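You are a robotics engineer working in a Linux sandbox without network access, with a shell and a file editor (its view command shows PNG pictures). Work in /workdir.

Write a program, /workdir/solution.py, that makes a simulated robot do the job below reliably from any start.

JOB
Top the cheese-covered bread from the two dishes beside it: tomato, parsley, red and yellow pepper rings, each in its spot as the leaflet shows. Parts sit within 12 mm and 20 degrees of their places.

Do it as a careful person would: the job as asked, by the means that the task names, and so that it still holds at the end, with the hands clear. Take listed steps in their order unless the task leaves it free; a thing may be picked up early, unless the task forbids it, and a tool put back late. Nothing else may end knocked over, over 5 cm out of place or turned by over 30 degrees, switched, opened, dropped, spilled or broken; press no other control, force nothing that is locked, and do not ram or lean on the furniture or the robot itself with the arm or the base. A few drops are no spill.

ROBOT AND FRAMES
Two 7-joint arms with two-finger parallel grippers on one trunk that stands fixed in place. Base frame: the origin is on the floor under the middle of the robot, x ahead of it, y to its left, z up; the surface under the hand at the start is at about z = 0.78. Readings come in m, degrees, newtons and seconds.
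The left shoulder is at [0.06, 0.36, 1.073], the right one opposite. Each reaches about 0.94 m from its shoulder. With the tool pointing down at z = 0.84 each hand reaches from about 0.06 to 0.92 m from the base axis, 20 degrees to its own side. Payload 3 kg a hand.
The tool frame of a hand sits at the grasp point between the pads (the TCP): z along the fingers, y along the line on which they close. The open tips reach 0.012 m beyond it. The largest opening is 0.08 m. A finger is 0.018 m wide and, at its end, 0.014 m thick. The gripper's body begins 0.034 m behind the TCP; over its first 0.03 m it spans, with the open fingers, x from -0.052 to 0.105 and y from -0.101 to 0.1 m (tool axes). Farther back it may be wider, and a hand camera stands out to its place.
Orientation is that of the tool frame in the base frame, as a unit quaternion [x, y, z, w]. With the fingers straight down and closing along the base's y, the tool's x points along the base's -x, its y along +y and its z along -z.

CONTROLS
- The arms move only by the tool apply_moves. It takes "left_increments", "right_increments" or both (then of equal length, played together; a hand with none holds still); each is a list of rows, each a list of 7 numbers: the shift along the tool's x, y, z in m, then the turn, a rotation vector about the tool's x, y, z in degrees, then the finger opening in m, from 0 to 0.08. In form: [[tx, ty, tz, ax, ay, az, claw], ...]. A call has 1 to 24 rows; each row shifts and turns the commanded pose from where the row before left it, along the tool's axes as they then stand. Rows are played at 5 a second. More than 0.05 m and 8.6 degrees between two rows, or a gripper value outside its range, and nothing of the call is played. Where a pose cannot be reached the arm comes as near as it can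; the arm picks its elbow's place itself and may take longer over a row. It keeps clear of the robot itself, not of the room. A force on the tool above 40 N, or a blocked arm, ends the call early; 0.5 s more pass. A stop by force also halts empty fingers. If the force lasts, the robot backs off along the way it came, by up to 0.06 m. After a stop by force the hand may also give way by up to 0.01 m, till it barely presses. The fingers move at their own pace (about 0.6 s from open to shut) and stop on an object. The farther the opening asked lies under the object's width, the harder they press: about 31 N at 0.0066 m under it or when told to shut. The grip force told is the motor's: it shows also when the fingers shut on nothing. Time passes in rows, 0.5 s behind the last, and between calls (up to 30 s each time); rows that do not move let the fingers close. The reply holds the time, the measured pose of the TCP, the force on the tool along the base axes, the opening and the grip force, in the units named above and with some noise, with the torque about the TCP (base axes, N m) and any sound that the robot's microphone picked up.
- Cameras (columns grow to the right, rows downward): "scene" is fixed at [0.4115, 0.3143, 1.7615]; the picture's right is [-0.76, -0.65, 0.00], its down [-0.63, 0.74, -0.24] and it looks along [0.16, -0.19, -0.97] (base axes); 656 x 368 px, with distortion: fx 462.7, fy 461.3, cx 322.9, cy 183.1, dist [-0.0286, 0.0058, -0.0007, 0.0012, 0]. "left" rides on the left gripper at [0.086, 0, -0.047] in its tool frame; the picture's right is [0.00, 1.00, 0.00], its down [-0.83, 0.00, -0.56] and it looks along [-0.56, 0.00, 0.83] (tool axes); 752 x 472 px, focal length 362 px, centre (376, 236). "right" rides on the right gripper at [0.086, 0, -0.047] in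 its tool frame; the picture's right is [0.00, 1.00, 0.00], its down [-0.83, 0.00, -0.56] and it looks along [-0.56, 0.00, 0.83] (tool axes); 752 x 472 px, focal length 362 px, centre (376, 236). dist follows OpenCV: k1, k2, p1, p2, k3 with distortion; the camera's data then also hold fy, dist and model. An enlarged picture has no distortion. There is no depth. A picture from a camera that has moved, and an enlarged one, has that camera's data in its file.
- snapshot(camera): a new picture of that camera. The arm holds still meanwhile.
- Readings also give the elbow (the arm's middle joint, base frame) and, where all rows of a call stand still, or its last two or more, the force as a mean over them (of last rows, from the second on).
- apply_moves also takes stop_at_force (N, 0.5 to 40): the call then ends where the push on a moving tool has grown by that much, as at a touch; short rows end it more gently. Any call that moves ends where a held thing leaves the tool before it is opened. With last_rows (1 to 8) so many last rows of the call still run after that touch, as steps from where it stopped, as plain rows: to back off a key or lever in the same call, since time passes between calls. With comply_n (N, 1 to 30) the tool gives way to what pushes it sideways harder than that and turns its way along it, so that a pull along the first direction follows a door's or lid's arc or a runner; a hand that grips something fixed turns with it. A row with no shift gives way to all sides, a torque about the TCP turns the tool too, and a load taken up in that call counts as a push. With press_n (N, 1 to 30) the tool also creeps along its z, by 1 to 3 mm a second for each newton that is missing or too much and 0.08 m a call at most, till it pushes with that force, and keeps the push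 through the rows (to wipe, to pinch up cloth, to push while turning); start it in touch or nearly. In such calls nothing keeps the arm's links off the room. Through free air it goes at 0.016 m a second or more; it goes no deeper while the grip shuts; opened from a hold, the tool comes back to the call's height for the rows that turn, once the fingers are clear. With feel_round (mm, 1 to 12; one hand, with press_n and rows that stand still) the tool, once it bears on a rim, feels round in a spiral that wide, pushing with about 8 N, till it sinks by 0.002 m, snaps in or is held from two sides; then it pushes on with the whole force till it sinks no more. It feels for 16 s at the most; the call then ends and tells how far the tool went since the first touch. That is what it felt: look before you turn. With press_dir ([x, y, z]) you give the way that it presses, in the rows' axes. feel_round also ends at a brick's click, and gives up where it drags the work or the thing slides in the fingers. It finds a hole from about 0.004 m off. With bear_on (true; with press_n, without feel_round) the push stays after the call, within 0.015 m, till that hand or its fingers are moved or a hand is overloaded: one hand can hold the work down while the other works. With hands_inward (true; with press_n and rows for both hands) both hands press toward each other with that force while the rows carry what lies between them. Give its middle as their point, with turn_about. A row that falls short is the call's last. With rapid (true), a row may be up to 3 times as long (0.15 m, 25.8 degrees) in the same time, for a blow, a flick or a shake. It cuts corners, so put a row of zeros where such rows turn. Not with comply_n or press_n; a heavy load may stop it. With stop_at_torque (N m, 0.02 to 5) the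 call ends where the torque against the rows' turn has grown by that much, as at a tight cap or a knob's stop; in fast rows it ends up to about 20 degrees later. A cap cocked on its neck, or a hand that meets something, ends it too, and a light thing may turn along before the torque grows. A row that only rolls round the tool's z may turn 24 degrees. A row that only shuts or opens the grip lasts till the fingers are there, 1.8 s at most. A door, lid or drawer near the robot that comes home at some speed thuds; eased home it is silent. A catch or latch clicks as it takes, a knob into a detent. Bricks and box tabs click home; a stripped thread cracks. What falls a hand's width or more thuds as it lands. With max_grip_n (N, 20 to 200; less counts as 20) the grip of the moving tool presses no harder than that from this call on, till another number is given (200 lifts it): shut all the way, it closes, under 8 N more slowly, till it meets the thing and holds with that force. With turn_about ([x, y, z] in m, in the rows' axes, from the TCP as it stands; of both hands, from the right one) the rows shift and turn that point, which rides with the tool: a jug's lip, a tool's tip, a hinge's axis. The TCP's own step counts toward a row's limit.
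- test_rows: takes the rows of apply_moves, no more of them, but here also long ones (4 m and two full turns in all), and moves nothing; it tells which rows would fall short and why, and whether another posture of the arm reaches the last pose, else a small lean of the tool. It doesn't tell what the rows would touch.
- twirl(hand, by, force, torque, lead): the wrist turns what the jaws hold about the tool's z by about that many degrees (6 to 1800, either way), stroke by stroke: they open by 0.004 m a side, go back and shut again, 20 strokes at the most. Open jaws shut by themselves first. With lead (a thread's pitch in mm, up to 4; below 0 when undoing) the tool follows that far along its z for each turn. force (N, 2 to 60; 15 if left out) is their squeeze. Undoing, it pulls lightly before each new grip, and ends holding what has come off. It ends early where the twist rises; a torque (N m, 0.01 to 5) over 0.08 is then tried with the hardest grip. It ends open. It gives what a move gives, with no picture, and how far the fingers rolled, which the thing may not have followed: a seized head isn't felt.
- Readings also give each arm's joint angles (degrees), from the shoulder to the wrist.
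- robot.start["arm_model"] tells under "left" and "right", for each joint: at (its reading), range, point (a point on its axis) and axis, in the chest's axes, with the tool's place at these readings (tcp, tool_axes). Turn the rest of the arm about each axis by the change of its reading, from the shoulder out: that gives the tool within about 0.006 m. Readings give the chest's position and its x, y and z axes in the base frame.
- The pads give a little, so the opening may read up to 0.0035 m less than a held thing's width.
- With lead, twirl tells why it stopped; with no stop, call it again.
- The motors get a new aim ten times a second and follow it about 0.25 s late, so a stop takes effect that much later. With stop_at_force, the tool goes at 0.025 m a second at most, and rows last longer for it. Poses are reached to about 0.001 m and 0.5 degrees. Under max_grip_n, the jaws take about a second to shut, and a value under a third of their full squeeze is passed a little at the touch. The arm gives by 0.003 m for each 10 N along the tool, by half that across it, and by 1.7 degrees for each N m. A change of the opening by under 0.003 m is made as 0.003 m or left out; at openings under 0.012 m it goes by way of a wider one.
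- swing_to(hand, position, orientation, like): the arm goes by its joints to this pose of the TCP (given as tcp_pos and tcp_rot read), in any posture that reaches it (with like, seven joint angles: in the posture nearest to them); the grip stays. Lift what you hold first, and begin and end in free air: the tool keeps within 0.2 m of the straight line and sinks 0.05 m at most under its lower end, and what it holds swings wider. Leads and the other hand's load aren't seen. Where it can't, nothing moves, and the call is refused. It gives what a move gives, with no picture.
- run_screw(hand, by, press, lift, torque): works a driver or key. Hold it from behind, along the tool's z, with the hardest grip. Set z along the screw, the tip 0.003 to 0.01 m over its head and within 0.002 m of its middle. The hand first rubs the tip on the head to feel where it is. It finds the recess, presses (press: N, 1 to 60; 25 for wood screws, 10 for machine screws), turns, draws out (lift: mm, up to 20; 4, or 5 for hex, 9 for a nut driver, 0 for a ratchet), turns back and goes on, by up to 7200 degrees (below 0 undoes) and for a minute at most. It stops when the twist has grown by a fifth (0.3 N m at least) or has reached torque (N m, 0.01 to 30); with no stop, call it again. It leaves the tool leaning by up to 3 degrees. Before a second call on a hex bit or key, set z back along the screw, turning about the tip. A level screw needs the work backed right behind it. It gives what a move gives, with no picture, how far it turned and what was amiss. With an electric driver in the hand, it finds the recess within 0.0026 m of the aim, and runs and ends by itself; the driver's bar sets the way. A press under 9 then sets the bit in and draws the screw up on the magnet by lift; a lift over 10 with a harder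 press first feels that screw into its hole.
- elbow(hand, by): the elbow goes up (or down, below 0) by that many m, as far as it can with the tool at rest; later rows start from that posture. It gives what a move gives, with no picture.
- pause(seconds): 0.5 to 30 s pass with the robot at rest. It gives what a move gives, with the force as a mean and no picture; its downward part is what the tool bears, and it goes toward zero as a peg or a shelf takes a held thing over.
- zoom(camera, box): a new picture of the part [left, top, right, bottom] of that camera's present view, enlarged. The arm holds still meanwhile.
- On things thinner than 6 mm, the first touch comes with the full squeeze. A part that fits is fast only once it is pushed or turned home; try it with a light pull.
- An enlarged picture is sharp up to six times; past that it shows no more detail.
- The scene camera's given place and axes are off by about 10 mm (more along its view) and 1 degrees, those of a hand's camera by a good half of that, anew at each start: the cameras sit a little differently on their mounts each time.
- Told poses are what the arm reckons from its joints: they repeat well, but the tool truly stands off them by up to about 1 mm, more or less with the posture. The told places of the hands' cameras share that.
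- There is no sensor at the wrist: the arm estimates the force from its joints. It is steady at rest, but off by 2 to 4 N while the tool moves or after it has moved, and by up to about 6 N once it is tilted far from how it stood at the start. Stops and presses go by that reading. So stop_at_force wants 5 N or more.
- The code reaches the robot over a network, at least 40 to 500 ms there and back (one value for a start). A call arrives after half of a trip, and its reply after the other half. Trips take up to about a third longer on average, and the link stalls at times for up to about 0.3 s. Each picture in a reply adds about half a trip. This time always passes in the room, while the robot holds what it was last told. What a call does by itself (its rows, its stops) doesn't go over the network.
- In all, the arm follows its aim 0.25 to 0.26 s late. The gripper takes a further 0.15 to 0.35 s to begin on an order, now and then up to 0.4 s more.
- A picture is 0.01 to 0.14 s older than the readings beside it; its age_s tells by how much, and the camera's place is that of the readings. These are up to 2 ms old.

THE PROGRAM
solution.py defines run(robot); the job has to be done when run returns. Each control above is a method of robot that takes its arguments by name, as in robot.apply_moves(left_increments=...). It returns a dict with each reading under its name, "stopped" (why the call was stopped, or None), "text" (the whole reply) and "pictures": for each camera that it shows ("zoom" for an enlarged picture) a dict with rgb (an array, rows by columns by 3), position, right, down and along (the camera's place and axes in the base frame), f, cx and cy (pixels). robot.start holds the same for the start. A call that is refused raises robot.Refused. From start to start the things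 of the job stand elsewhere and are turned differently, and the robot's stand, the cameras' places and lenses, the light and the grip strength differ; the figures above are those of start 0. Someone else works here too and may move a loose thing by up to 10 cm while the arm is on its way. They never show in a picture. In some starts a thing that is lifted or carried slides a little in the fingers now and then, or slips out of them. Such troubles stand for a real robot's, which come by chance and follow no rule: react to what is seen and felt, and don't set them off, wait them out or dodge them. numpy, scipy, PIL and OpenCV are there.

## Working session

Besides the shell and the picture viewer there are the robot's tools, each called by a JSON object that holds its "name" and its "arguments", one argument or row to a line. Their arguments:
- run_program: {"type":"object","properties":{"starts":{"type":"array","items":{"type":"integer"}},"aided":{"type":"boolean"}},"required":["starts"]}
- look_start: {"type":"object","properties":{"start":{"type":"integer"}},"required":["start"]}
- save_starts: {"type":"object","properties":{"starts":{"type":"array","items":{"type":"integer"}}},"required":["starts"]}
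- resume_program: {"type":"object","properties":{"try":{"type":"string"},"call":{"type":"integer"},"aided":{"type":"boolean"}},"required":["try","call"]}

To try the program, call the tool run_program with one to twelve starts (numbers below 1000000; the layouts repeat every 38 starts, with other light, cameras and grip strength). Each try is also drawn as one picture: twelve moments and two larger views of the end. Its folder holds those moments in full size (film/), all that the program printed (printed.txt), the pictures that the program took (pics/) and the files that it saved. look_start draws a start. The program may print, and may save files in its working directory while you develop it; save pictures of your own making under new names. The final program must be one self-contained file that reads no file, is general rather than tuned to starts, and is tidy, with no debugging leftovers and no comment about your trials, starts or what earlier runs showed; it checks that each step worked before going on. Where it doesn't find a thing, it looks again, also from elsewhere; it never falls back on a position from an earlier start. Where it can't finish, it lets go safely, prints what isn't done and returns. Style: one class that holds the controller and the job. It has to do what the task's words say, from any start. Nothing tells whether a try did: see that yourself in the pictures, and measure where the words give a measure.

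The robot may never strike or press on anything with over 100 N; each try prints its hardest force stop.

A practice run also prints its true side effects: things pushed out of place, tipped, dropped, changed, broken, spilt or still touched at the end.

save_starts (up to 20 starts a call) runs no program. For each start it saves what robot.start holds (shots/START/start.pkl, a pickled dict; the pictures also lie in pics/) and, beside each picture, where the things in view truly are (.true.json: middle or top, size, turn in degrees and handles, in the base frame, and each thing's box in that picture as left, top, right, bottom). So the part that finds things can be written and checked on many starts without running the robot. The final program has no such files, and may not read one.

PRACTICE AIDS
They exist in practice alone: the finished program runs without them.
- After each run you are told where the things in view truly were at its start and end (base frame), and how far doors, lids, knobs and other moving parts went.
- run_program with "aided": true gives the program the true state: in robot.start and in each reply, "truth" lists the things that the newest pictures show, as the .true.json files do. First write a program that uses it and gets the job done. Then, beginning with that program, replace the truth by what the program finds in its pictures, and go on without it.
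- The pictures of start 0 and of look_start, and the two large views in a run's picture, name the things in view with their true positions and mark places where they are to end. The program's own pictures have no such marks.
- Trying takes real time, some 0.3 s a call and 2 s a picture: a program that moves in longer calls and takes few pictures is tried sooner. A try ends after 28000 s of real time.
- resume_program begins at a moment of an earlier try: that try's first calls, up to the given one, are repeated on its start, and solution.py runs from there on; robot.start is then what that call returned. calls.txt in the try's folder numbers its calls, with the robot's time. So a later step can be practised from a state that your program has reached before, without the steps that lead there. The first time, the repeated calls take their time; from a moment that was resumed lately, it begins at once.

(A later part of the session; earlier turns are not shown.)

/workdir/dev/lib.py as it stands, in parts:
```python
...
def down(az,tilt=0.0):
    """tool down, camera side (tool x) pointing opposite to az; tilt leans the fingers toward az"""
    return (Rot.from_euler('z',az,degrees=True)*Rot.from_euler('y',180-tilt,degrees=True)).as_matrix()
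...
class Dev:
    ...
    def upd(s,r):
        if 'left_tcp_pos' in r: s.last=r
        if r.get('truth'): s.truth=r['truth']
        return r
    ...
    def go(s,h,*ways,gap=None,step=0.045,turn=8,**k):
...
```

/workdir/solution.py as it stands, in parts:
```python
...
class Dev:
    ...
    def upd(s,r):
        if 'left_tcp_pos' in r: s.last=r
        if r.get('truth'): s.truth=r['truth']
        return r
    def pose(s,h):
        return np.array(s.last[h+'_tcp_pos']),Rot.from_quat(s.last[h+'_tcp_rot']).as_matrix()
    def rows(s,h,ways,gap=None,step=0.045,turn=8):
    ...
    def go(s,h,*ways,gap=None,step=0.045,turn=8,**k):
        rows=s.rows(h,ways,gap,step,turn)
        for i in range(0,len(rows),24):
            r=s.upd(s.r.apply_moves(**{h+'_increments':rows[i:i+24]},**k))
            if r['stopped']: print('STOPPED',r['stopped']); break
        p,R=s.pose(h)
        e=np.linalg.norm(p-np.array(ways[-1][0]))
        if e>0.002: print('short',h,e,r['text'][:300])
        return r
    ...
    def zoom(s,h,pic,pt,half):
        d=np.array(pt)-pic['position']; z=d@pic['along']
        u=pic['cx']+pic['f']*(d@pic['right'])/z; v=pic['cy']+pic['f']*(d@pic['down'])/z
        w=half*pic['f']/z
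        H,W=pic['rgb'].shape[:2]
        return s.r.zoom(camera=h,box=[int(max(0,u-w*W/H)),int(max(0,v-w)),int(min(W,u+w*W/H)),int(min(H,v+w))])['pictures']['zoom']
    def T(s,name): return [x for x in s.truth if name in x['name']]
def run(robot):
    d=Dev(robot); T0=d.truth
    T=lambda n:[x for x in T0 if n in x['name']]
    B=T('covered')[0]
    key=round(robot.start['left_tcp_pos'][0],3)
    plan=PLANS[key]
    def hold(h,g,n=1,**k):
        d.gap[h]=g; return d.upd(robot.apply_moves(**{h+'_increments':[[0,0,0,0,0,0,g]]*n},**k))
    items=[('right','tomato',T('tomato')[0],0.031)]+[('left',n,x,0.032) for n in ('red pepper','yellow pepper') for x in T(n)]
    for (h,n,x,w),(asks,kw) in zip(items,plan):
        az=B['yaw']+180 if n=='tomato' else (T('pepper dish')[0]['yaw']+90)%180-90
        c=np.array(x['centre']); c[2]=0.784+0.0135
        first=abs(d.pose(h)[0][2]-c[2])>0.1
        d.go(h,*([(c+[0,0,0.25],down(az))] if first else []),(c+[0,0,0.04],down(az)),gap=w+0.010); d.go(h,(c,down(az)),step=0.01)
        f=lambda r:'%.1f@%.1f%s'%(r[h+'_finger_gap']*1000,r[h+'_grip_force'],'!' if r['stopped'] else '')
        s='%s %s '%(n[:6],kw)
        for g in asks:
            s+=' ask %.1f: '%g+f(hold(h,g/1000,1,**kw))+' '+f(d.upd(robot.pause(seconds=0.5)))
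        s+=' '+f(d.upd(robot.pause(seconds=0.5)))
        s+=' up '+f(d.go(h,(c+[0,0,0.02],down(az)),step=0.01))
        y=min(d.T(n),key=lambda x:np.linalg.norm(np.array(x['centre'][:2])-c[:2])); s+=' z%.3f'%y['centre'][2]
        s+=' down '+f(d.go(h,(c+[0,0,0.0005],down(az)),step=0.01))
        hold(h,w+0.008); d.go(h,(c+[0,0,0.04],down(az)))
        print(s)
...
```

```bash
cd /workdir; cat > dev/aided.py <<'E'
import pickle
from dataclasses import dataclass
import numpy as np, cv2
from scipy.spatial.transform import Rotation

TABLE=0.78; DISH_FLOOR=0.784; BOARD_TOP=0.796; BREAD_TOP=0.814
SHOULDER={'left':np.array([0.06,0.36,1.073]),'right':np.array([0.06,-0.36,1.073])}
SIDE={'left':1,'right':-1}; OTHER={'left':'right','right':'left'}
CAMERA=np.array([0.086,0,-0.047])
@dataclass
class Kind:
    name:str; size:tuple; height:float; period:float; squeeze:float; tip:float
TOMATO=Kind('tomato',(0.031,0.031),0.009,120,0.0043,0.002)
RED=Kind('red pepper',(0.032,0.032),0.009,120,0.0025,0.002)
YELLOW=Kind('yellow pepper',(0.032,0.032),0.009,120,0.0025,0.002)
GREEN=Kind('green pepper',(0.032,0.032),0.009,120,0.0025,0.002)
TUFT=Kind('tuft',(0.023,0.020),0.014,360,0.0025,0.0035)
RECIPE=[(TOMATO,(0,0)),(RED,(-.033,.033)),(RED,(.033,-.033)),(YELLOW,(.033,.033)),(YELLOW,(-.033,-.033)),
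        (TUFT,(0,.0395)),(TUFT,(0,-.0395)),(TUFT,(-.04,0)),(TUFT,(.04,0))]
def wrap(a,p=360): return (a+p/2)%p-p/2
def heading(a): return np.array([np.cos(np.radians(a)),np.sin(np.radians(a))])
def bearing(v): return np.degrees(np.arctan2(v[1],v[0]))
def spin(a):
    c,s=heading(a); return np.array([[c,-s],[s,c]])
def axes(az,lean):
    (c,s),(k,l)=heading(az),heading(lean)
    return np.array([[-c*k,-s,-c*l],[-s*k,c,-s*l],[l,0,-k]])
@dataclass(eq=False)
class Place:
    xy:np.ndarray; yaw:float; z:float=TABLE; kind:Kind=None
    def out(s,p): return s.xy+np.asarray(p)@spin(s.yaw).T
    def into(s,p): return (np.asarray(p)-s.xy)@spin(s.yaw)
BODY=np.array([[x,y*s,z] for x,y,z in ((.035,.101,-.034),(-.035,.101,-.034),(-.052,.05,-.034),(.105,.035,-.034),(.035,.105,-.1),(-.035,.105,-.1),(.06,.06,-.25),(-.06,.06,-.25)) for s in (1,-1)])
FINGERS=np.array([[x,y] for x in (-.009,-.0045,0,.0045,.009) for y in (0,.007,.014)])
class Job:
    def __init__(s,robot):
        s.robot=robot; s.state=robot.start; s.gap={'left':.08,'right':.08}; s.parked=set(); s.truth=robot.start['truth']; s.shots=[]; s.n=0
        s.known={}
    def pose(s,h):
        p=np.array(s.state[h+'_tcp_pos']); R=Rotation.from_quat(s.state[h+'_tcp_rot']).as_matrix()
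        az=bearing(R[:2,1])-90; mid=bearing(p-SHOULDER[h])-45*SIDE[h]
        return np.array([*p,mid+wrap(az-mid),np.degrees(np.arcsin(R[2,0]))])
    def rows(s,h,poses,step,turn):
        a=s.pose(h); p=a[:3]; R=Rotation.from_quat(s.state[h+'_tcp_rot']).as_matrix(); rows=[]
        for b in poses:
            n=max(1,int(np.ceil(max(np.linalg.norm((b-a)[:3])/step,np.hypot(*(b-a)[3:])/turn))))
            for t in np.arange(1,n+1)/n:
                q=a+t*(b-a); Q=axes(*q[3:])
                rows.append([*(R.T@(q[:3]-p)).tolist(),*Rotation.from_matrix(R.T@Q).as_rotvec(degrees=True).tolist(),s.gap[h]])
                p,R=q[:3],Q
            a=b
        return rows
    def play(s,h,rows,**k):
        s.state=s.robot.apply_moves(**{h+'_increments':rows},**k); s.truth=s.state.get('truth') or s.truth
        if s.state['stopped']: print('   STOP',s.state['stopped'])
        return not s.state['stopped']
    def move(s,h,poses,step=.04,**k):
        s.parked.discard(h)
        rows=s.rows(h,poses,step,7)+[[0]*6+[s.gap[h]]]
        for i in range(0,len(rows),24):
            if not s.play(h,rows[i:i+24],**k): return False
        e=s.pose(h)-poses[-1]
        if np.linalg.norm(e[:3])>.004 or abs(e[3:]).max()>2: print('   SHORT',e.round(3),s.state['text'][-300:]); return False
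        return True
    def reachable(s,h,poses):
        rows=s.rows(h,poses,.3,60)
        if len(rows)>24: return False
        t=s.robot.test_rows(**{h+'_increments':rows})['text']; s.why=t
        return 'short' not in t
    def fingers(s,h,gap):
        s.gap[h]=float(gap); s.play(h,[[0]*6+[s.gap[h]]])
    def stretch(s,h,q):
        z=axes(*q[3:])[:,2]; v=q[:3]-.207*z-SHOULDER[h]; along=v@z
        return np.hypot(along,np.sqrt(v@v-along**2)-.088)
    def strain(s,h,q):
        d=s.stretch(h,q); roll=abs((q[3]-bearing(q[:3]-SHOULDER[h]))*SIDE[h]+45)
        if d>.714 or d<.17 or roll>155: return np.inf
        return max(0,d-.69)*100+max(0,.26-d)*40+max(0,roll-110)/25
    def leaflet_gap(s,q):
        P=q[:3]+BODY@axes(*q[3:]).T; xy=s.leaflet.into(P[:,:2]); h=P[:,2]-TABLE
        return np.maximum.reduce([.45*h-.89*xy[:,1],abs(xy[:,0])-.22,h-.27]).min()
    def route(s,h,a,b,z):
        z=max(z,min(a[2],b[2]))
        up,over=a.copy(),b.copy(); up[2]=max(a[2],z); over[2]=max(b[2],z)
        S=SHOULDER[h][:2]; way=[up]
        for t in (1/3,2/3):
            q=up+t*(over-up); r=np.linalg.norm(q[:2]-S); least=min(.33,np.linalg.norm(a[:2]-S)*(1-t)+np.linalg.norm(b[:2]-S)*t+.03)
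            if r<least: q[:2]=S+(q[:2]-S)*least/r
            way.append(q)
        return way+[over,b]
    def park(s,h):
        if h in s.parked: return
        a=s.pose(h); az=70*SIDE[h]
        b=np.array([*(SHOULDER[h][:2]+.4*heading(az)),1.15,az,0])
        if not s.move(h,s.route(h,a,b,1.15)): print('park failed')
        s.parked.add(h)
    def travel(s,h,b,then=()):
        s.park(OTHER[h]); a=s.pose(h)
        for z in (.87,.95,1.12):
            way=s.route(h,a,b,z)
            if all(s.leaflet_gap(p+t*(q-p))>.01 for p,q in zip(way,way[1:]) for t in (0,.25,.5,.75)):
                if s.reachable(h,way+list(then)): return way
                if a[2]>z and b[2]>z: break
        return None
    def width(s,kind,az,yaw):
        return np.hypot(*(np.array(kind.size)*heading(az+90-yaw)))
    def grasp(s,part,az,lean,lift=0):
        c,l=heading(lean); z=part.z+part.kind.tip+.012*c+.009*l
        return np.array([*(part.xy+heading(az)*(z-part.z-part.kind.height/2)*l/c),z+lift,az,lean])
    def room(s,part,az,gap,others):
        P=FINGERS+[0,gap/2]; P=part.xy+np.vstack([P,-P])@spin(az).T
        r=min([np.linalg.norm(P-o.xy,axis=1).min()-o.kind.size[0]/2 for o in others]+[.01])
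        rim=.01
        if part.z==DISH_FLOOR:
            d=min(s.dishes,key=lambda d:np.linalg.norm(d.xy-part.xy))
            rim=min(rim,(np.array([.080,.085])+part.kind.tip-abs(d.into(P))).min())
        return r,rim
    def options(s,part,spot):
        kind=part.kind; others=[p for p in s.parts if p is not part]; out=[]
        for az0 in np.arange(0,180,7.5):
            best=None
            for shift in (0,.002,.004):
                v=np.array(spot); v=v*(1+shift/max(np.linalg.norm(v),.01))
                goal=Place(s.bread.out(v),s.bread.yaw,BREAD_TOP,kind); w=s.width(kind,s.bread.yaw+az0,goal.yaw)
                r=s.room(goal,goal.yaw+az0,w+.003,others)[0]
                c=max(0,.004-r)*1500+shift*400
                if r>0 and (best is None or c<best[0]): best=(c,goal,v,w)
            if best is None: continue
            c,goal,v,w=best
            for turn in wrap(goal.yaw-part.yaw,kind.period)+kind.period*np.array([-1,0,1]):
                r,rim=s.room(part,goal.yaw+az0-turn,w+.007,others)
                if r<0: continue
                c2=c+max(0,.004-r)*1000+max(0,.002-rim)*700+abs(turn)/90
                for h in SIDE:
                    for az in goal.yaw+az0+180*np.arange(-1,3):
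                        for lean in (0,12,20,26):
                            a,b=s.grasp(part,az-turn,lean),s.grasp(goal,az,lean,.001)
                            c3=c2+lean/8+s.strain(h,a)+s.strain(h,b)+(h in s.parked)*1.5+abs(a[3]-s.pose_now[h][3])/360
                            if np.isfinite(c3):
                                g=min(s.leaflet_gap(a),s.leaflet_gap(b))
                                if g>0: out.append((c3+max(0,.02-g)*150,h,a,b,v,w))
        return out
    def plan(s,parts,spot):
        s.pose_now={h:s.pose(h) for h in SIDE}
        opts=sorted([(*o,p) for p in parts for o in s.options(p,spot)],key=lambda o:o[0]); tried=[]
        for c,h,a,b,v,w,p in opts:
            if any(h==h2 and p is p2 and abs(a[3:]-a2[3:]).max()<10 and abs(b[3]-b2[3])<10 for h2,p2,a2,b2 in tried): continue
            tried.append((h,p,a,b))
            if len(tried)>40: break
            carry=s.route(h,a,b,b[2]+.03)
            way=s.travel(h,a+[0,0,.06,0,0],[a]+carry+[b+[0,0,.06,0,0]])
            if way: print('  plan',len(opts),len(tried),'cost %.1f'%c,h,a.round(3),b.round(3),v); return h,way,a,b,v,w,p
            print('   no',h,a[3:].round(),b[3:].round(),getattr(s,'why','')[:150])
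    def look(s,h,tag):
        r=s.robot.snapshot(camera=h); s.truth=r['truth']
        s.shots.append(dict(tag=tag,cam=h,truth=s.truth,state={k:v for k,v in s.state.items() if k not in('truth','pictures','text','arm_model')}))
        s.sync()
    def sync(s,quiet=False):
        for name in set(x['name'] for x in s.truth):
            new=[x for x in s.truth if x['name']==name]; old=s.known.get(name,[])
            if len(new)<len(old):
                keep=list(old)
                for x in new: keep.remove(min(keep,key=lambda o:np.linalg.norm(np.subtract(o['centre'],x['centre']))))
                new=new+keep
            for x in new:
                if old and min(np.linalg.norm(np.subtract(o['centre'],x['centre'])) for o in old)>.0025 and not quiet: print('     changed:',name,x['centre'],x.get('yaw'),x.get('tilt'))
            s.known[name]=new
        T=lambda n:[x for k,v in s.known.items() if n in k for x in v]
        P=lambda x,k=None:Place(np.array(x['centre'][:2]),x['yaw'],round(x['foot_top_z'][0],3),k)
        s.bread=P(T('covered')[0]); L=P(T('leaflet')[0]); s.leaflet=Place(L.out([0,-.0965]),L.yaw)
        s.dishes=[P(x) for x in T(' dish')]
        s.parts=[P(x,k) for k in (TOMATO,RED,YELLOW,GREEN,TUFT) for x in T(k.name+(' slice' if k is TOMATO else ' ring' if k is not TUFT else ''))]
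        if not T('pepper dish'):
            r=[p for p in s.parts if p.kind in (RED,YELLOW) and p.z<.79]
            if not hasattr(s,'pd'): s.pd=Place(r[0].xy-spin(r[0].yaw-3.5)@[-.05,-.035],r[0].yaw-3.5)
            s.dishes.append(s.pd)
    def view(s,h,xy,tag,height,offs,leans):
        for off in offs:
            for lean in leans:
                az=bearing(xy-SHOULDER[h][:2])+off; R=axes(az,lean)
                along=R@np.array([-.42,0,.907]); cam=np.array([*xy,.8])+along*height/along[2]
                q=np.array([*(cam-R@CAMERA),az,lean])
                if np.isfinite(s.strain(h,q)) and s.leaflet_gap(q)>.03:
                    way=s.travel(h,q)
                    if way and s.move(h,way): s.look(h,tag); return True
        print('no view',tag)
    def transfer(s,kind,spot,parts):
        plan=s.plan(parts,spot)
        if not plan: print('NO PLAN'); return
        h,way,a,b,v,w,p=plan; s.gap[h]=w+.007
        if not s.move(h,way): return
        s.look(h,'hover')
        q=min([x for x in s.parts if x.kind is kind],key=lambda x:np.linalg.norm(x.xy-p.xy))
        if np.linalg.norm(q.xy-p.xy)>.004: print('  MOVED'); return
        s.move(h,[a+[0,0,.005,0,0]],.015); s.move(h,[a]); 
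        e1=s.pose(h)-a
        s.fingers(h,w-kind.squeeze)
        f=lambda:'%.1f@%.1f'%(s.state[h+'_finger_gap']*1000,s.state[h+'_grip_force'])
        print('  grip ask %.1f'%(s.gap[h]*1000),f(),'err',(e1[:3]*1000).round(1),s.state[h+'_ft_force'])
        over=b+[0,0,.03,0,0]
        ok=s.move(h,s.route(h,a,over,over[2]),.025)
        s.look(h,'carry')
        q=min([x for k,v in s.known.items() if kind.name in k for x in v],key=lambda x:np.linalg.norm(np.array(x['centre'])-s.pose(h)[:3]))
        print('  carried',f(),'in hand',(axes(*s.pose(h)[3:]).T@(q['centre']-s.pose(h)[:3])*1000).round(0),q['tilt'])
        if s.state[h+'_grip_force']<.6:
            print('  LOST'); s.fingers(h,w+.007); s.move(h,[s.pose(h)+[0,0,.05,0,0]]); s.look(h,'lost'); return
        b=s.grasp(Place(s.bread.out(v),s.bread.yaw,BREAD_TOP,kind),*b[3:],.001)
        if not ok: s.move(h,s.route(h,s.pose(h),b+[0,0,.03,0,0],over[2]),.025)
        s.move(h,[b+[0,0,.03,0,0],b+[0,0,.005,0,0]],.015); s.move(h,[b]); e1=s.pose(h)-b
        s.fingers(h,w+.003)
        s.move(h,[b+[0,0,.015,0,0],b+[0,0,.06,0,0]],.02)
        s.look(h,'placed'); print('  place err',(e1[:3]*1000).round(1))
    def seated(s,kind,spot):
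        for p in s.parts:
            if p.kind is kind and np.linalg.norm(s.bread.into(p.xy)-spot)<.007 and abs(wrap(p.yaw-s.bread.yaw,kind.period))<12: return p
    def run(s):
        s.sync()
        s.park('left'); s.park('right'); s.look('scene','parked')
        for h in SIDE:
            for height,offs in ((.33,(0,30,-30)),(.24,(-70,-50,-30)),(.17,(60,40,20))):
                s.view(h,s.bread.xy,'calib',height,offs,(10,0,20,-15,-30))
            for d in list(s.dishes):
                if h==min(SIDE,key=lambda k:abs(np.linalg.norm(d.xy-SHOULDER[k][:2])-.45)): s.view(h,d.xy,'dish',.26,(0,30,-30),(20,10,0,-15,-30))
        for kind,spot in RECIPE:
            for k in range(4):
                if s.seated(kind,spot): break
                print(kind.name,spot,'t',s.state['clock'])
                done=[s.seated(*r) for r in RECIPE]
                free=[p for p in s.parts if p.kind is kind and p not in done]
                on=[p for p in free if p.z>.79]
                s.transfer(kind,spot,on or free)
        for h in SIDE: s.park(h)
        s.look('scene','end')
        for p in s.parts:
            if p.kind is not GREEN: print(p.kind.name,(s.bread.into(p.xy)*1000).round(0),wrap(p.yaw-s.bread.yaw,p.kind.period),p.z)
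def run(robot):
    j=Job(robot)
    try: j.run()
    finally: pickle.dump(j.shots,open('shots.pkl','wb'))
E
cp dev/aided.py solution.py
```

```text
(no output)
```

{"name": "run_program", "arguments": {
  "starts": [0],
  "aided": true
}}

```text
start 0: the program ran to its end; ended at 296 s after 217 calls; force stops 0; side effects: pz yellow0 broken; picture: runs/010_start0/film.png
truly, at the start (base frame, m): red pepper ring middle [0.736, 0.318, 0.788], turned -104.0 degrees; red pepper ring middle [0.785, 0.249, 0.788], turned 142.0 degrees; yellow pepper ring middle [0.77, 0.2, 0.788], turned 98.0 degrees; yellow pepper ring middle [0.719, 0.272, 0.788], turned -33.0 degrees; curly parsley tuft middle [0.395, -0.031, 0.791], turned -85.0 degrees; curly parsley tuft middle [0.316, -0.104, 0.791], turned -143.0 degrees; curly parsley tuft middle [0.449, -0.084, 0.791], turned -175.0 degrees; curly parsley tuft middle [0.371, -0.155, 0.791], turned 111.0 degrees; cherry tomato slice middle [0.409, -0.117, 0.788], turned -156.0 degrees; pizza leaflet middle [0.674, -0.186, 0.913], turned -134.0 degrees; cheese-covered bread middle [0.549, 0.073, 0.805], turned -135.0 degrees; small pizza board middle [0.549, 0.073, 0.788], turned -135.0 degrees; green pepper ring middle [0.703, 0.22, 0.788], turned -155.0 degrees; square pepper dish middle [0.754, 0.258, 0.785], turned -108.0 degrees; square garnish dish middle [0.383, -0.094, 0.785], turned -136.0 degrees; green pepper ring middle [0.804, 0.296, 0.788], turned 154.0 degrees
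truly, at the end (base frame, m): red pepper ring middle [0.596, 0.073, 0.818], turned -136.0 degrees; red pepper ring middle [0.504, 0.075, 0.818], turned 104.0 degrees; yellow pepper ring middle [0.771, 0.199, 0.788], turned 98.0 degrees; yellow pepper ring middle [0.719, 0.272, 0.788], turned -33.0 degrees; curly parsley tuft middle [0.579, 0.103, 0.821], turned -135.0 degrees; curly parsley tuft middle [0.579, 0.043, 0.821], turned -134.0 degrees; curly parsley tuft middle [0.518, 0.105, 0.821], turned -135.0 degrees; curly parsley tuft middle [0.52, 0.046, 0.821], turned -134.0 degrees; cherry tomato slice middle [0.549, 0.073, 0.818], turned -130.0 degrees
 671 1 cost 0.1 left [  0.771   0.199   0.798 -67.      0.   ] [  0.549   0.12    0.829 -60.      0.   ] [-0.033 -0.033]
  grip ask 29.5 29.4@0.0 err [-0.4 -0.3  0.6] [-0.4, 3.2, 2.3]
  carried 29.4@0.0 in hand [ 46. 223.  71.] 0
  LOST
yellow pepper (-0.033, -0.033) t 207.7
  plan 671 1 cost 0.1 left [  0.771   0.199   0.798 -67.      0.   ] [  0.549   0.12    0.829 -60.      0.   ] [-0.033 -0.033]
  grip ask 29.5 29.4@0.1 err [-0.6  0.8  0. ] [-1.6, 0.6, 1.3]
  carried 29.4@0.1 in hand [ 47. 223.  72.] 0
  LOST
tuft (0, 0.0395) t 220.3
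  plan 520 1 cost 1.0 left [  0.316  -0.104   0.8   -98.      0.   ] [ 5.78e-01  4.40e-02  8.30e-01 -9.00e+01  0.00e+00] [0.     0.0415]
  grip ask 19.1 21.1@9.2 err [ 0.2 -0.1  0.4] [-1.1, 2.3, 2.6]
     changed: curly parsley tuft [0.578, 0.044, 0.852] -135.0 0
  carried 21.1@9.1 in hand [0. 0. 9.] 0
     changed: curly parsley tuft [0.579, 0.043, 0.821] -134.0 0
  place err [ 0.6 -0.2 -0.1]
tuft (0, -0.0395) t 237.2
  plan 336 1 cost 2.3 left [ 4.490e-01 -8.400e-02  8.000e-01 -1.375e+02  0.000e+00] [  0.518   0.104   0.83  -97.5     0.   ] [ 0.     -0.0435]
  grip ask 18.7 20.3@9.3 err [ 0.   0.2 -0.2] [-1.2, 1.4, 2.6]
     changed: curly parsley tuft [0.519, 0.104, 0.851] -135.0 0
  carried 20.3@9.7 in hand [1. 0. 9.] 0
     changed: curly parsley tuft [0.518, 0.105, 0.821] -135.0 0
  place err [ 0.2  0.4 -0.1]
tuft (-0.04, 0) t 252.7
  plan 296 1 cost 1.5 left [ 3.95e-01 -3.10e-02  8.00e-01 -4.00e+01  0.00e+00] [  0.579   0.103   0.83  -90.      0.   ] [-0.042  0.   ]
  grip ask 19.1 21.3@8.5 err [ 0.2 -0.2  0.1] [-0.9, 1.9, 1.3]
     changed: curly parsley tuft [0.578, 0.103, 0.853] -134.0 0
  carried 21.1@8.4 in hand [-0. -0.  8.] 0
     changed: curly parsley tuft [0.579, 0.103, 0.821] -135.0 0
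  place err [-0.3  0.6  0.5]
tuft (0.04, 0) t 268.6
  plan 160 1 cost 1.8 left [ 3.71e-01 -1.55e-01  8.00e-01 -2.04e+02  0.00e+00] [ 5.21e-01  4.50e-02  8.30e-01 -9.00e+01  0.00e+00] [0.04 0.  ]
  grip ask 19.1 21.3@7.9 err [-0.1 -0.5  0.6] [-0.3, -0.4, 1.9]
     changed: curly parsley tuft [0.521, 0.044, 0.851] -135.0 0
  carried 21.1@8.9 in hand [-0. -0.  9.] 0
     changed: curly parsley tuft [0.52, 0.046, 0.821] -134.0 0
  place err [-0.1  0.9  0.3]
tomato [0. 0.] 5.0 0.814
red pepper [-33.  33.] -1.0 0.814
red pepper [ 30. -33.] -1.0 0.814
yellow pepper [-246.   68.] -7.0 0.784
yellow pepper [-261.  -21.] -18.0 0.784
tuft [-42.  -0.] 0.0 0.814
tuft [ 0. 42.] 1.0 0.814
tuft [ -1. -45.] 0.0 0.814
tuft [40. -1.] 1.0 0.814
```

```bash
cd /workdir; head -60 runs/010_start0/printed.txt | cut -c1-220
```

```text
tomato (0, 0) t 54.5
  plan 736 1 cost 0.2 right [ 0.409 -0.117  0.798 39.     0.   ] [ 0.549  0.073  0.829 60.     0.   ] [0. 0.]
   STOP stopped in row 1 (right hand): the held thing left the tool; the commanded pose is now the measured one
  grip ask 26.7 25.9@3.3 err [ 0.6  0.  -0.1] [0.4, 0.6, 1.7]
     changed: cherry tomato slice [0.549, 0.074, 0.849] -130.0 1
  carried 25.9@4.0 in hand [-1.  1. 10.] 1
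     changed: cherry tomato slice [0.549, 0.073, 0.818] -130.0 0
  place err [ 0.6 -0.6 -0.5]
red pepper (-0.033, 0.033) t 69.7
  plan 561 1 cost 1.9 left [ 0.736  0.318  0.798 61.     0.   ] [ 0.596  0.073  0.829 30.     0.   ] [-0.033  0.033]
  grip ask 29.5 30.2@4.2 err [-0.4  0.1  0. ] [1.3, 0.1, 1.5]
     changed: red pepper ring [0.597, 0.072, 0.849] -135.0 1
  carried 30.2@3.6 in hand [-0. -0. 10.] 1
     changed: red pepper ring [0.596, 0.073, 0.818] -136.0 0
  place err [ 0.4 -0.1  0.2]
red pepper (0.033, -0.033) t 95.7
  plan 305 1 cost 0.4 left [ 0.785  0.249  0.798 29.5    0.   ] [ 0.502  0.073  0.829 -7.5    0.   ] [ 0.033 -0.033]
  grip ask 29.5 30.8@4.3 err [ 0.1  0.6 -0.1] [0.2, 1.3, 1.9]
     changed: red pepper ring [0.504, 0.074, 0.851] 105.0 1
  carried 30.8@4.4 in hand [-1.  1.  9.] 1
     changed: red pepper ring [0.504, 0.075, 0.818] 104.0 0
  place err [ 0.3  0.6 -0.4]
yellow pepper (0.033, 0.033) t 112.0
  plan 666 1 cost 0.2 left [  0.77    0.2     0.798 -67.      0.   ] [ 5.49e-01  2.60e-02  8.29e-01 -6.00e+01  0.00e+00] [0.033 0.033]
  grip ask 29.5 30.0@11.9 err [ 0.6  0.7 -0.5] [-0.8, 0.0, 2.6]
   STOP stopped in row 2 (left hand): the held thing left the tool; the commanded pose is now the measured one
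     changed: yellow pepper ring [0.771, 0.2, 0.81] 98.0 0
  carried 24.3@14.5 in hand [0. 1. 9.] 0
     changed: yellow pepper ring [0.771, 0.199, 0.788] 98.0 0
  place err [ 0.5 -0.4 -0.3]
yellow pepper (0.033, 0.033) t 129.0
  plan 664 1 cost 0.1 left [  0.771   0.199   0.798 -67.      0.   ] [ 5.49e-01  2.60e-02  8.29e-01 -6.00e+01  0.00e+00] [0.033 0.033]
  grip ask 29.5 29.4@0.0 err [-0.2  0.1  0.2] [-0.1, 0.6, 2.8]
  carried 29.4@0.1 in hand [ 38. 279.  71.] 0
  LOST
yellow pepper (0.033, 0.033) t 142.4
  plan 664 1 cost 0.1 left [  0.771   0.199   0.798 -67.      0.   ] [ 5.49e-01  2.60e-02  8.29e-01 -6.00e+01  0.00e+00] [0.033 0.033]
  grip ask 29.5 29.4@0.0 err [-0.7  0.1  0.7] [-0.9, 1.8, 0.0]
  carried 29.4@0.1 in hand [ 38. 278.  72.] 0
  LOST
yellow pepper (0.033, 0.033) t 155.8
  plan 664 1 cost 0.1 left [  0.771   0.199   0.798 -67.      0.   ] [ 5.49e-01  2.60e-02  8.29e-01 -6.00e+01  0.00e+00] [0.033 0.033]
  grip ask 29.5 29.4@0.1 err [0.1 0.  0.3] [-0.2, 2.6, 1.4]
  carried 29.4@0.1 in hand [ 38. 279.  70.] 0
  LOST
yellow pepper (-0.033, -0.033) t 169.2
  plan 671 1 cost 0.1 left [  0.771   0.199   0.798 -67.      0.   ] [  0.549   0.12    0.829 -60.      0.   ] [-0.033 -0.033]
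  grip ask 29.5 29.4@0.1 err [-0.5 -0.4  0. ] [0.0, 0.8, 0.7]
  carried 29.4@0.1 in hand [ 48. 222.  72.] 0
  LOST
yellow pepper (-0.033, -0.033) t 182.4
  plan 671 1 cost 0.1 left [  0.771   0.199   0.798 -67.      0.   ] [  0.549   0.12    0.829 -60.      0.   ] [-0.033 -0.033]
  grip ask 29.5 29.4@0.1 err [ 0.1 -0.4  0.5] [-1.9, 1.8, 0.9]
  carried 29.4@0.1 in hand [ 47. 223.  72.] 0
  LOST
yellow pepper (-0.033, -0.033) t 195.1
  plan 671 1 cost 0.1 left [  0.771   0.199   0.798 -67.      0.   ] [  0.549   0.12    0.829 -60.      0.   ] [-0.033 -0.033]
  grip ask 29.5 29.4@0.0 err [-0.4 -0.3  0.6] [-0.4, 3.2, 2.3]
  carried 29.4@0.0 in hand [ 46. 223.  71.] 0
  LOST
```

```bash
cd /workdir; cat dev/lib.py > solution.py; cat >> solution.py <<'E'
def run(robot):
    d=Dev(robot); T0=d.truth
    T=lambda n:[x for x in T0 if n in x['name']]
    rng=np.random.default_rng(1)
    x=T('tuft')[2]; c=np.array(x['centre']); c[2]=0.784+0.0155; az=(x['yaw']+90+60)%180-60
    d.go('right',(c+[0,0,0.25],down(az)),(c+[0,0,0.04],down(az)),gap=0.03); d.go('right',(c,down(az)),step=0.01)
    rings=T('red pepper')+T('yellow pepper'); az=(T('pepper dish')[0]['yaw']+90)%180-90
    def goring(x,first=False):
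        c=np.array(x['centre']); c[2]=0.784+0.0145; p,R=d.pose('left')
        d.go('left',(c+[0,0,0.25],down(az)) if first else (p+[0,0,0.04],R),(c+[0,0,0.04],down(az)),gap=0.039); d.go('left',(c,down(az)),step=0.01)
    goring(rings.pop(0),True)
    def both(a,b): return d.upd(robot.apply_moves(left_increments=[[0]*6+[a/1000]],right_increments=[[0]*6+[b/1000]]))
    f=lambda r,h:'%.1f@%.1f'%(r[h+'_finger_gap']*1000,r[h+'_grip_force'])
    alive=True
    for i in range(48):
        a=[30.8,30,29.2,28.4][i%4] if alive else 39; b=[22.5,22,21.5,21,20.5,20,19,18][i%8]
        t0=d.last['clock']
        rs=[both(a,b)]; t1=d.last['clock']; rs+=[d.upd(robot.pause(seconds=0.5)) for k in range(3)]
        print('L %.1f:'%a,*[f(r,'left') for r in rs],' | R %.1f:'%b,*[f(r,'right') for r in rs],'| %.1fs'%(t1-t0),(rs[0]['stopped'] or '')[:30])
        r=both(39,30)
        if alive and (min(r['left_finger_gap'] for r in rs)<0.0275):
            if rings: goring(rings.pop(0))
            else: alive=False
E
```

```text
(no output)
```

{"name": "run_program", "arguments": {
  "starts": [0],
  "aided": true
}}

```text
start 0: the program ran to its end; ended at 278 s after 244 calls; force stops 0; side effects: pz red0 broken; pz parsley2 broken; picture: runs/011_start0/film.png
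truly, at the start (base frame, m): red pepper ring middle [0.736, 0.318, 0.788], turned -104.0 degrees; red pepper ring middle [0.785, 0.249, 0.788], turned 142.0 degrees; yellow pepper ring middle [0.77, 0.2, 0.788], turned 98.0 degrees; yellow pepper ring middle [0.719, 0.272, 0.788], turned -33.0 degrees; curly parsley tuft middle [0.395, -0.031, 0.791], turned -85.0 degrees; curly parsley tuft middle [0.316, -0.104, 0.791], turned -143.0 degrees; curly parsley tuft middle [0.449, -0.084, 0.791], turned -175.0 degrees; curly parsley tuft middle [0.371, -0.155, 0.791], turned 111.0 degrees; cherry tomato slice middle [0.409, -0.117, 0.788], turned -156.0 degrees; pizza leaflet middle [0.674, -0.186, 0.913], turned -134.0 degrees; cheese-covered bread middle [0.549, 0.073, 0.805], turned -135.0 degrees; small pizza board middle [0.549, 0.073, 0.788], turned -135.0 degrees; green pepper ring middle [0.703, 0.22, 0.788], turned -155.0 degrees; square pepper dish middle [0.754, 0.258, 0.785], turned -108.0 degrees; square garnish dish middle [0.383, -0.094, 0.785], turned -136.0 degrees; green pepper ring middle [0.804, 0.296, 0.788], turned 154.0 degrees
truly, at the end (base frame, m): red pepper ring middle [0.735, 0.318, 0.788], turned -105.0 degrees; red pepper ring middle [0.785, 0.249, 0.788], turned 142.0 degrees; yellow pepper ring middle [0.77, 0.2, 0.788], turned 98.0 degrees; yellow pepper ring middle [0.719, 0.272, 0.788], turned -33.0 degrees; curly parsley tuft middle [0.395, -0.031, 0.791], turned -85.0 degrees; curly parsley tuft middle [0.316, -0.104, 0.791], turned -143.0 degrees; curly parsley tuft middle [0.45, -0.084, 0.791], turned -175.0 degrees; cherry tomato slice middle [0.409, -0.117, 0.788], turned -156.0 degrees; square pepper dish middle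 [0.754, 0.258, 0.785], turned -108.0 degrees; square garnish dish middle [0.383, -0.094, 0.785], turned -136.0 degrees; green pepper ring middle [0.804, 0.297, 0.788], turned 154.0 degrees; green pepper ring middle [0.703, 0.22, 0.788], turned -155.0 degrees; cheese-covered bread middle [0.549, 0.073, 0.805], turned -135.0 degrees; small pizza board middle [0.549, 0.073, 0.788], turned -135.0 degrees; pizza leaflet middle [0.674, -0.186, 0.913], turned -134.0 degrees; sweetcorn bowl middle [0.989, 0.205, 0.799], turned -135.0 degrees
6.6 17.0@26.1 | 1.3s stopped in row 1 (right hand):
L 30.8: 31.1@0.0 31.1@0.1 31.1@0.0 31.1@0.0  | R 22.5: 21.9@0.0 21.9@0.1 21.9@0.2 21.9@0.0 | 1.2s 
L 30.0: 30.0@0.1 30.0@0.0 30.0@0.0 30.0@0.0  | R 22.0: 21.9@0.0 21.9@0.0 21.9@0.1 21.9@0.0 | 1.2s 
L 29.2: 28.9@0.2 28.9@0.1 28.9@0.1 28.9@0.0  | R 21.5: 21.9@0.0 21.9@0.1 21.9@0.1 21.9@0.0 | 1.5s 
L 28.4: 28.1@0.1 28.1@0.0 28.1@0.0 28.1@0.0  | R 21.0: 21.1@0.0 21.1@0.0 21.1@0.1 21.1@0.2 | 1.3s 
L 30.8: 31.1@0.0 31.1@0.0 31.1@0.1 31.1@0.0  | R 20.5: 20.0@0.0 20.0@0.0 20.0@0.1 20.0@0.0 | 0.9s 
L 30.0: 30.0@0.0 30.0@0.1 30.0@0.0 30.0@0.1  | R 20.0: 20.0@0.1 20.0@0.1 20.0@0.0 20.0@0.1 | 1.2s 
L 29.2: 28.9@0.0 28.9@0.0 28.9@0.1 28.9@0.0  | R 19.0: 19.2@1.3 19.2@0.8 19.2@0.8 19.2@0.9 | 1.1s 
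L 28.4: 28.1@0.0 28.1@0.0 28.1@0.1 28.1@0.1  | R 18.0: 17.0@26.2 17.0@25.8 17.0@25.9 17.0@25.9 | 1.3s stopped in row 1 (right hand):
L 30.8: 31.1@0.0 31.1@0.1 31.1@0.1 31.1@0.0  | R 22.5: 21.9@0.0 21.9@0.1 21.9@0.1 21.9@0.0 | 1.2s 
L 30.0: 30.0@0.1 30.0@0.2 30.0@0.0 30.0@0.1  | R 22.0: 21.9@0.0 21.9@0.1 21.9@0.0 21.9@0.0 | 1.1s 
L 29.2: 28.9@0.1 28.9@0.0 28.9@0.1 28.9@0.0  | R 21.5: 21.9@0.1 21.9@0.0 21.9@0.2 21.9@0.1 | 1.1s 
L 28.4: 28.1@0.1 28.1@0.0 28.1@0.0 28.1@0.0  | R 21.0: 21.1@0.1 21.1@0.0 21.1@0.1 21.1@0.1 | 1.0s 
L 30.8: 31.1@0.1 31.1@0.1 31.1@0.0 31.1@0.0  | R 20.5: 20.0@0.1 20.0@0.1 20.0@0.0 20.0@0.0 | 1.1s 
L 30.0: 30.0@0.0 30.0@0.1 30.0@0.0 30.0@0.0  | R 20.0: 20.0@0.0 20.0@0.1 20.0@0.1 20.0@0.0 | 1.2s 
L 29.2: 28.9@0.1 28.9@0.1 28.9@0.0 28.9@0.1  | R 19.0: 19.2@0.9 19.2@0.8 19.2@1.2 19.2@0.9 | 1.0s 
L 28.4: 28.1@0.1 28.1@0.1 28.1@0.1 28.1@0.0  | R 18.0: 17.0@26.3 17.0@26.1 17.0@26.4 17.0@26.2 | 1.3s stopped in row 1 (right hand):
L 30.8: 31.1@0.1 31.1@0.0 31.1@0.0 31.1@0.0  | R 22.5: 21.9@0.0 21.9@0.0 21.9@0.0 21.9@0.1 | 1.1s 
L 30.0: 30.0@0.0 30.0@0.1 30.0@0.0 30.0@0.0  | R 22.0: 21.9@0.0 21.9@0.1 21.9@0.1 21.9@0.1 | 1.0s 
L 29.2: 28.9@0.0 28.9@0.0 28.9@0.1 28.9@0.1  | R 21.5: 21.9@0.2 21.9@0.1 21.9@0.0 21.9@0.0 | 1.1s 
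L 28.4: 28.1@0.1 28.1@0.0 28.1@0.0 28.1@0.0  | R 21.0: 21.1@0.1 21.1@0.0 21.1@0.2 21.1@0.1 | 1.2s 
L 30.8: 31.1@0.0 31.1@0.0 31.1@0.0 31.1@0.1  | R 20.5: 20.0@0.1 20.0@0.0 20.0@0.0 20.0@0.0 | 1.1s 
L 30.0: 30.0@0.2 30.0@0.1 30.0@0.0 30.0@0.2  | R 20.0: 20.0@0.0 20.0@0.1 20.0@0.1 20.0@0.0 | 1.2s 
L 29.2: 28.9@0.0 28.9@0.1 28.9@0.0 28.9@0.1  | R 19.0: 19.2@0.7 19.2@1.0 19.2@1.4 19.2@1.0 | 1.2s 
L 28.4: 28.1@0.1 28.1@0.0 28.1@0.0 28.1@0.2  | R 18.0: 18.1@28.4 17.0@26.4 17.0@25.7 17.0@25.4 | 0.9s
```

```bash
cd /workdir; head -25 runs/011_start0/printed.txt | cut -c1-130
```

```text
L 30.8: 31.3@1.7 31.3@1.1 31.3@1.7 31.3@2.0  | R 22.5: 22.7@0.6 22.7@0.5 22.7@0.5 22.7@0.3 | 1.0s 
L 30.0: 30.2@4.5 30.2@4.7 30.2@4.5 30.2@4.3  | R 22.0: 22.4@2.0 22.4@2.3 22.4@2.1 22.4@2.2 | 0.9s 
L 29.2: 30.5@4.0 30.5@3.6 30.5@3.8 30.5@4.0  | R 21.5: 22.4@2.7 22.4@2.9 22.4@3.1 22.4@3.3 | 1.2s 
L 28.4: 30.0@4.9 30.0@5.2 30.0@5.4 30.0@4.8  | R 21.0: 19.2@24.0 18.9@23.3 18.9@23.4 18.9@23.4 | 1.6s stopped in row 1 (right hand
L 30.8: 31.1@0.0 31.1@0.1 31.1@0.0 31.1@0.1  | R 20.5: 20.3@5.8 20.3@5.8 20.3@6.0 20.3@5.7 | 1.9s 
L 30.0: 30.0@0.1 30.0@0.1 30.0@0.1 30.0@0.0  | R 20.0: 18.4@24.6 18.4@25.4 18.4@26.0 18.4@25.3 | 1.4s stopped in row 1 (right hand
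L 29.2: 28.9@0.0 28.9@0.2 28.9@0.1 28.9@0.1  | R 19.0: 19.4@3.0 19.7@3.8 19.7@3.5 19.7@3.9 | 1.7s stopped in row 1 (right hand):
L 28.4: 28.1@0.0 28.1@0.1 28.1@0.0 28.1@0.1  | R 18.0: 19.2@5.7 19.2@5.8 19.2@5.1 19.2@5.1 | 1.2s 
L 30.8: 31.1@0.1 31.1@0.0 31.1@0.1 31.1@0.0  | R 22.5: 22.4@0.0 22.4@0.2 22.4@0.1 22.4@0.1 | 1.1s 
L 30.0: 30.0@0.0 30.0@0.0 30.0@0.0 30.0@0.1  | R 22.0: 22.4@0.0 22.4@0.0 22.4@0.1 22.4@0.1 | 1.2s 
L 29.2: 28.9@0.0 28.9@0.0 28.9@0.0 28.9@0.0  | R 21.5: 21.3@0.2 21.3@0.2 21.3@0.1 21.3@0.1 | 1.0s 
L 28.4: 28.1@0.1 28.1@0.1 28.1@0.0 28.1@0.0  | R 21.0: 21.3@0.0 21.3@0.2 21.3@0.1 21.3@0.0 | 1.1s 
L 30.8: 31.1@0.1 31.1@0.0 31.1@0.1 31.1@0.0  | R 20.5: 20.5@0.3 20.5@0.2 20.5@0.1 20.5@0.3 | 1.2s 
L 30.0: 30.0@0.0 30.0@0.0 30.0@0.1 30.0@0.2  | R 20.0: 20.5@0.3 20.5@0.3 20.5@0.0 20.5@0.4 | 5.6s 
L 29.2: 28.9@0.1 28.9@0.1 28.9@0.0 28.9@0.0  | R 19.0: 17.5@28.4 17.5@28.7 17.5@28.2 17.5@28.7 | 1.4s stopped in row 1 (right hand
L 28.4: 28.1@0.0 28.1@0.0 28.1@0.1 28.1@0.0  | R 18.0: 17.0@31.2 18.9@3.0 18.9@3.6 18.9@3.9 | 2.1s stopped in row 1 (right hand):
L 30.8: 31.1@0.1 31.1@0.1 31.1@0.0 31.1@0.1  | R 22.5: 22.7@0.1 22.7@0.1 22.7@0.1 22.7@0.1 | 1.1s 
L 30.0: 30.0@0.1 30.0@0.0 30.0@0.0 30.0@0.0  | R 22.0: 21.9@0.0 21.9@0.1 21.9@0.1 21.9@0.1 | 1.1s 
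L 29.2: 28.9@0.2 28.9@0.1 28.9@0.1 28.9@0.0  | R 21.5: 21.9@0.1 21.9@0.1 21.9@0.1 21.9@0.0 | 1.2s 
L 28.4: 28.1@0.1 28.1@0.1 28.1@0.0 28.1@0.1  | R 21.0: 20.8@0.1 20.8@0.0 20.8@0.0 20.8@0.0 | 1.0s 
L 30.8: 31.1@0.0 31.1@0.0 31.1@0.1 31.1@0.0  | R 20.5: 20.8@0.0 20.8@0.0 20.8@0.0 20.8@0.1 | 1.5s 
L 30.0: 30.0@0.1 30.0@0.1 30.0@0.2 30.0@0.2  | R 20.0: 19.7@0.0 19.7@0.0 19.7@0.0 19.7@0.1 | 1.2s 
L 29.2: 28.9@0.1 28.9@0.1 28.9@0.1 28.9@0.0  | R 19.0: 19.2@1.4 19.2@1.3 19.2@1.0 19.2@1.2 | 1.1s 
L 28.4: 28.1@0.1 28.1@0.1 28.1@0.0 28.1@0.1  | R 18.0: 17.0@26.1 17.0@26.3 17.0@26.6 17.0@26.1 | 1.3s stopped in row 1 (right hand
L 30.8: 31.1@0.0 31.1@0.1 31.1@0.0 31.1@0.0  | R 22.5: 21.9@0.0 21.9@0.1 21.9@0.2 21.9@0.0 | 1.2s 
```

```bash
cd /workdir; cat dev/lib.py > solution.py; cat >> solution.py <<'E'
def run(robot):
    d=Dev(robot); T0=d.truth
    T=lambda n:[x for x in T0 if n in x['name']]
    h='right'
    x=T('tuft')[2]; c=np.array(x['centre']); c[2]=0.784+0.0155; az=(x['yaw']+90+60)%180-60
    d.go(h,(c+[0,0,0.25],down(az)),(c+[0,0,0.04],down(az)),gap=0.03); d.go(h,(c,down(az)),step=0.01)
    def rows(r): return d.upd(robot.apply_moves(right_increments=r))
    def ask(g): return rows([[0]*6+[g/1000]])
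    f=lambda r:'%.1f@%.1f%s'%(r[h+'_finger_gap']*1000,r[h+'_grip_force'],'!' if r['stopped'] else '')
    for k in range(3):
        r=ask(0); r2=d.upd(robot.pause(seconds=3)); print('crush',f(r),f(r2)); ask(30)
    sg=1
    for style in ('still','moving'):
        for b in np.arange(19.8,14.5,-0.25):
            t0=d.last['clock']; sg=-sg
            r=ask(b) if style=='still' else rows([[0,0,0.0005*sg,0,0,0,b/1000]])
            t1=d.last['clock']
            rs=[r]+[d.upd(robot.pause(seconds=s)) for s in (0.5,0.5,1.5)]
            o=ask(27)
            print(style,'%.2f:'%b,*[f(r) for r in rs],'| %.1fs'%(t1-t0),'open',f(o))
E
```

```text
(no output)
```

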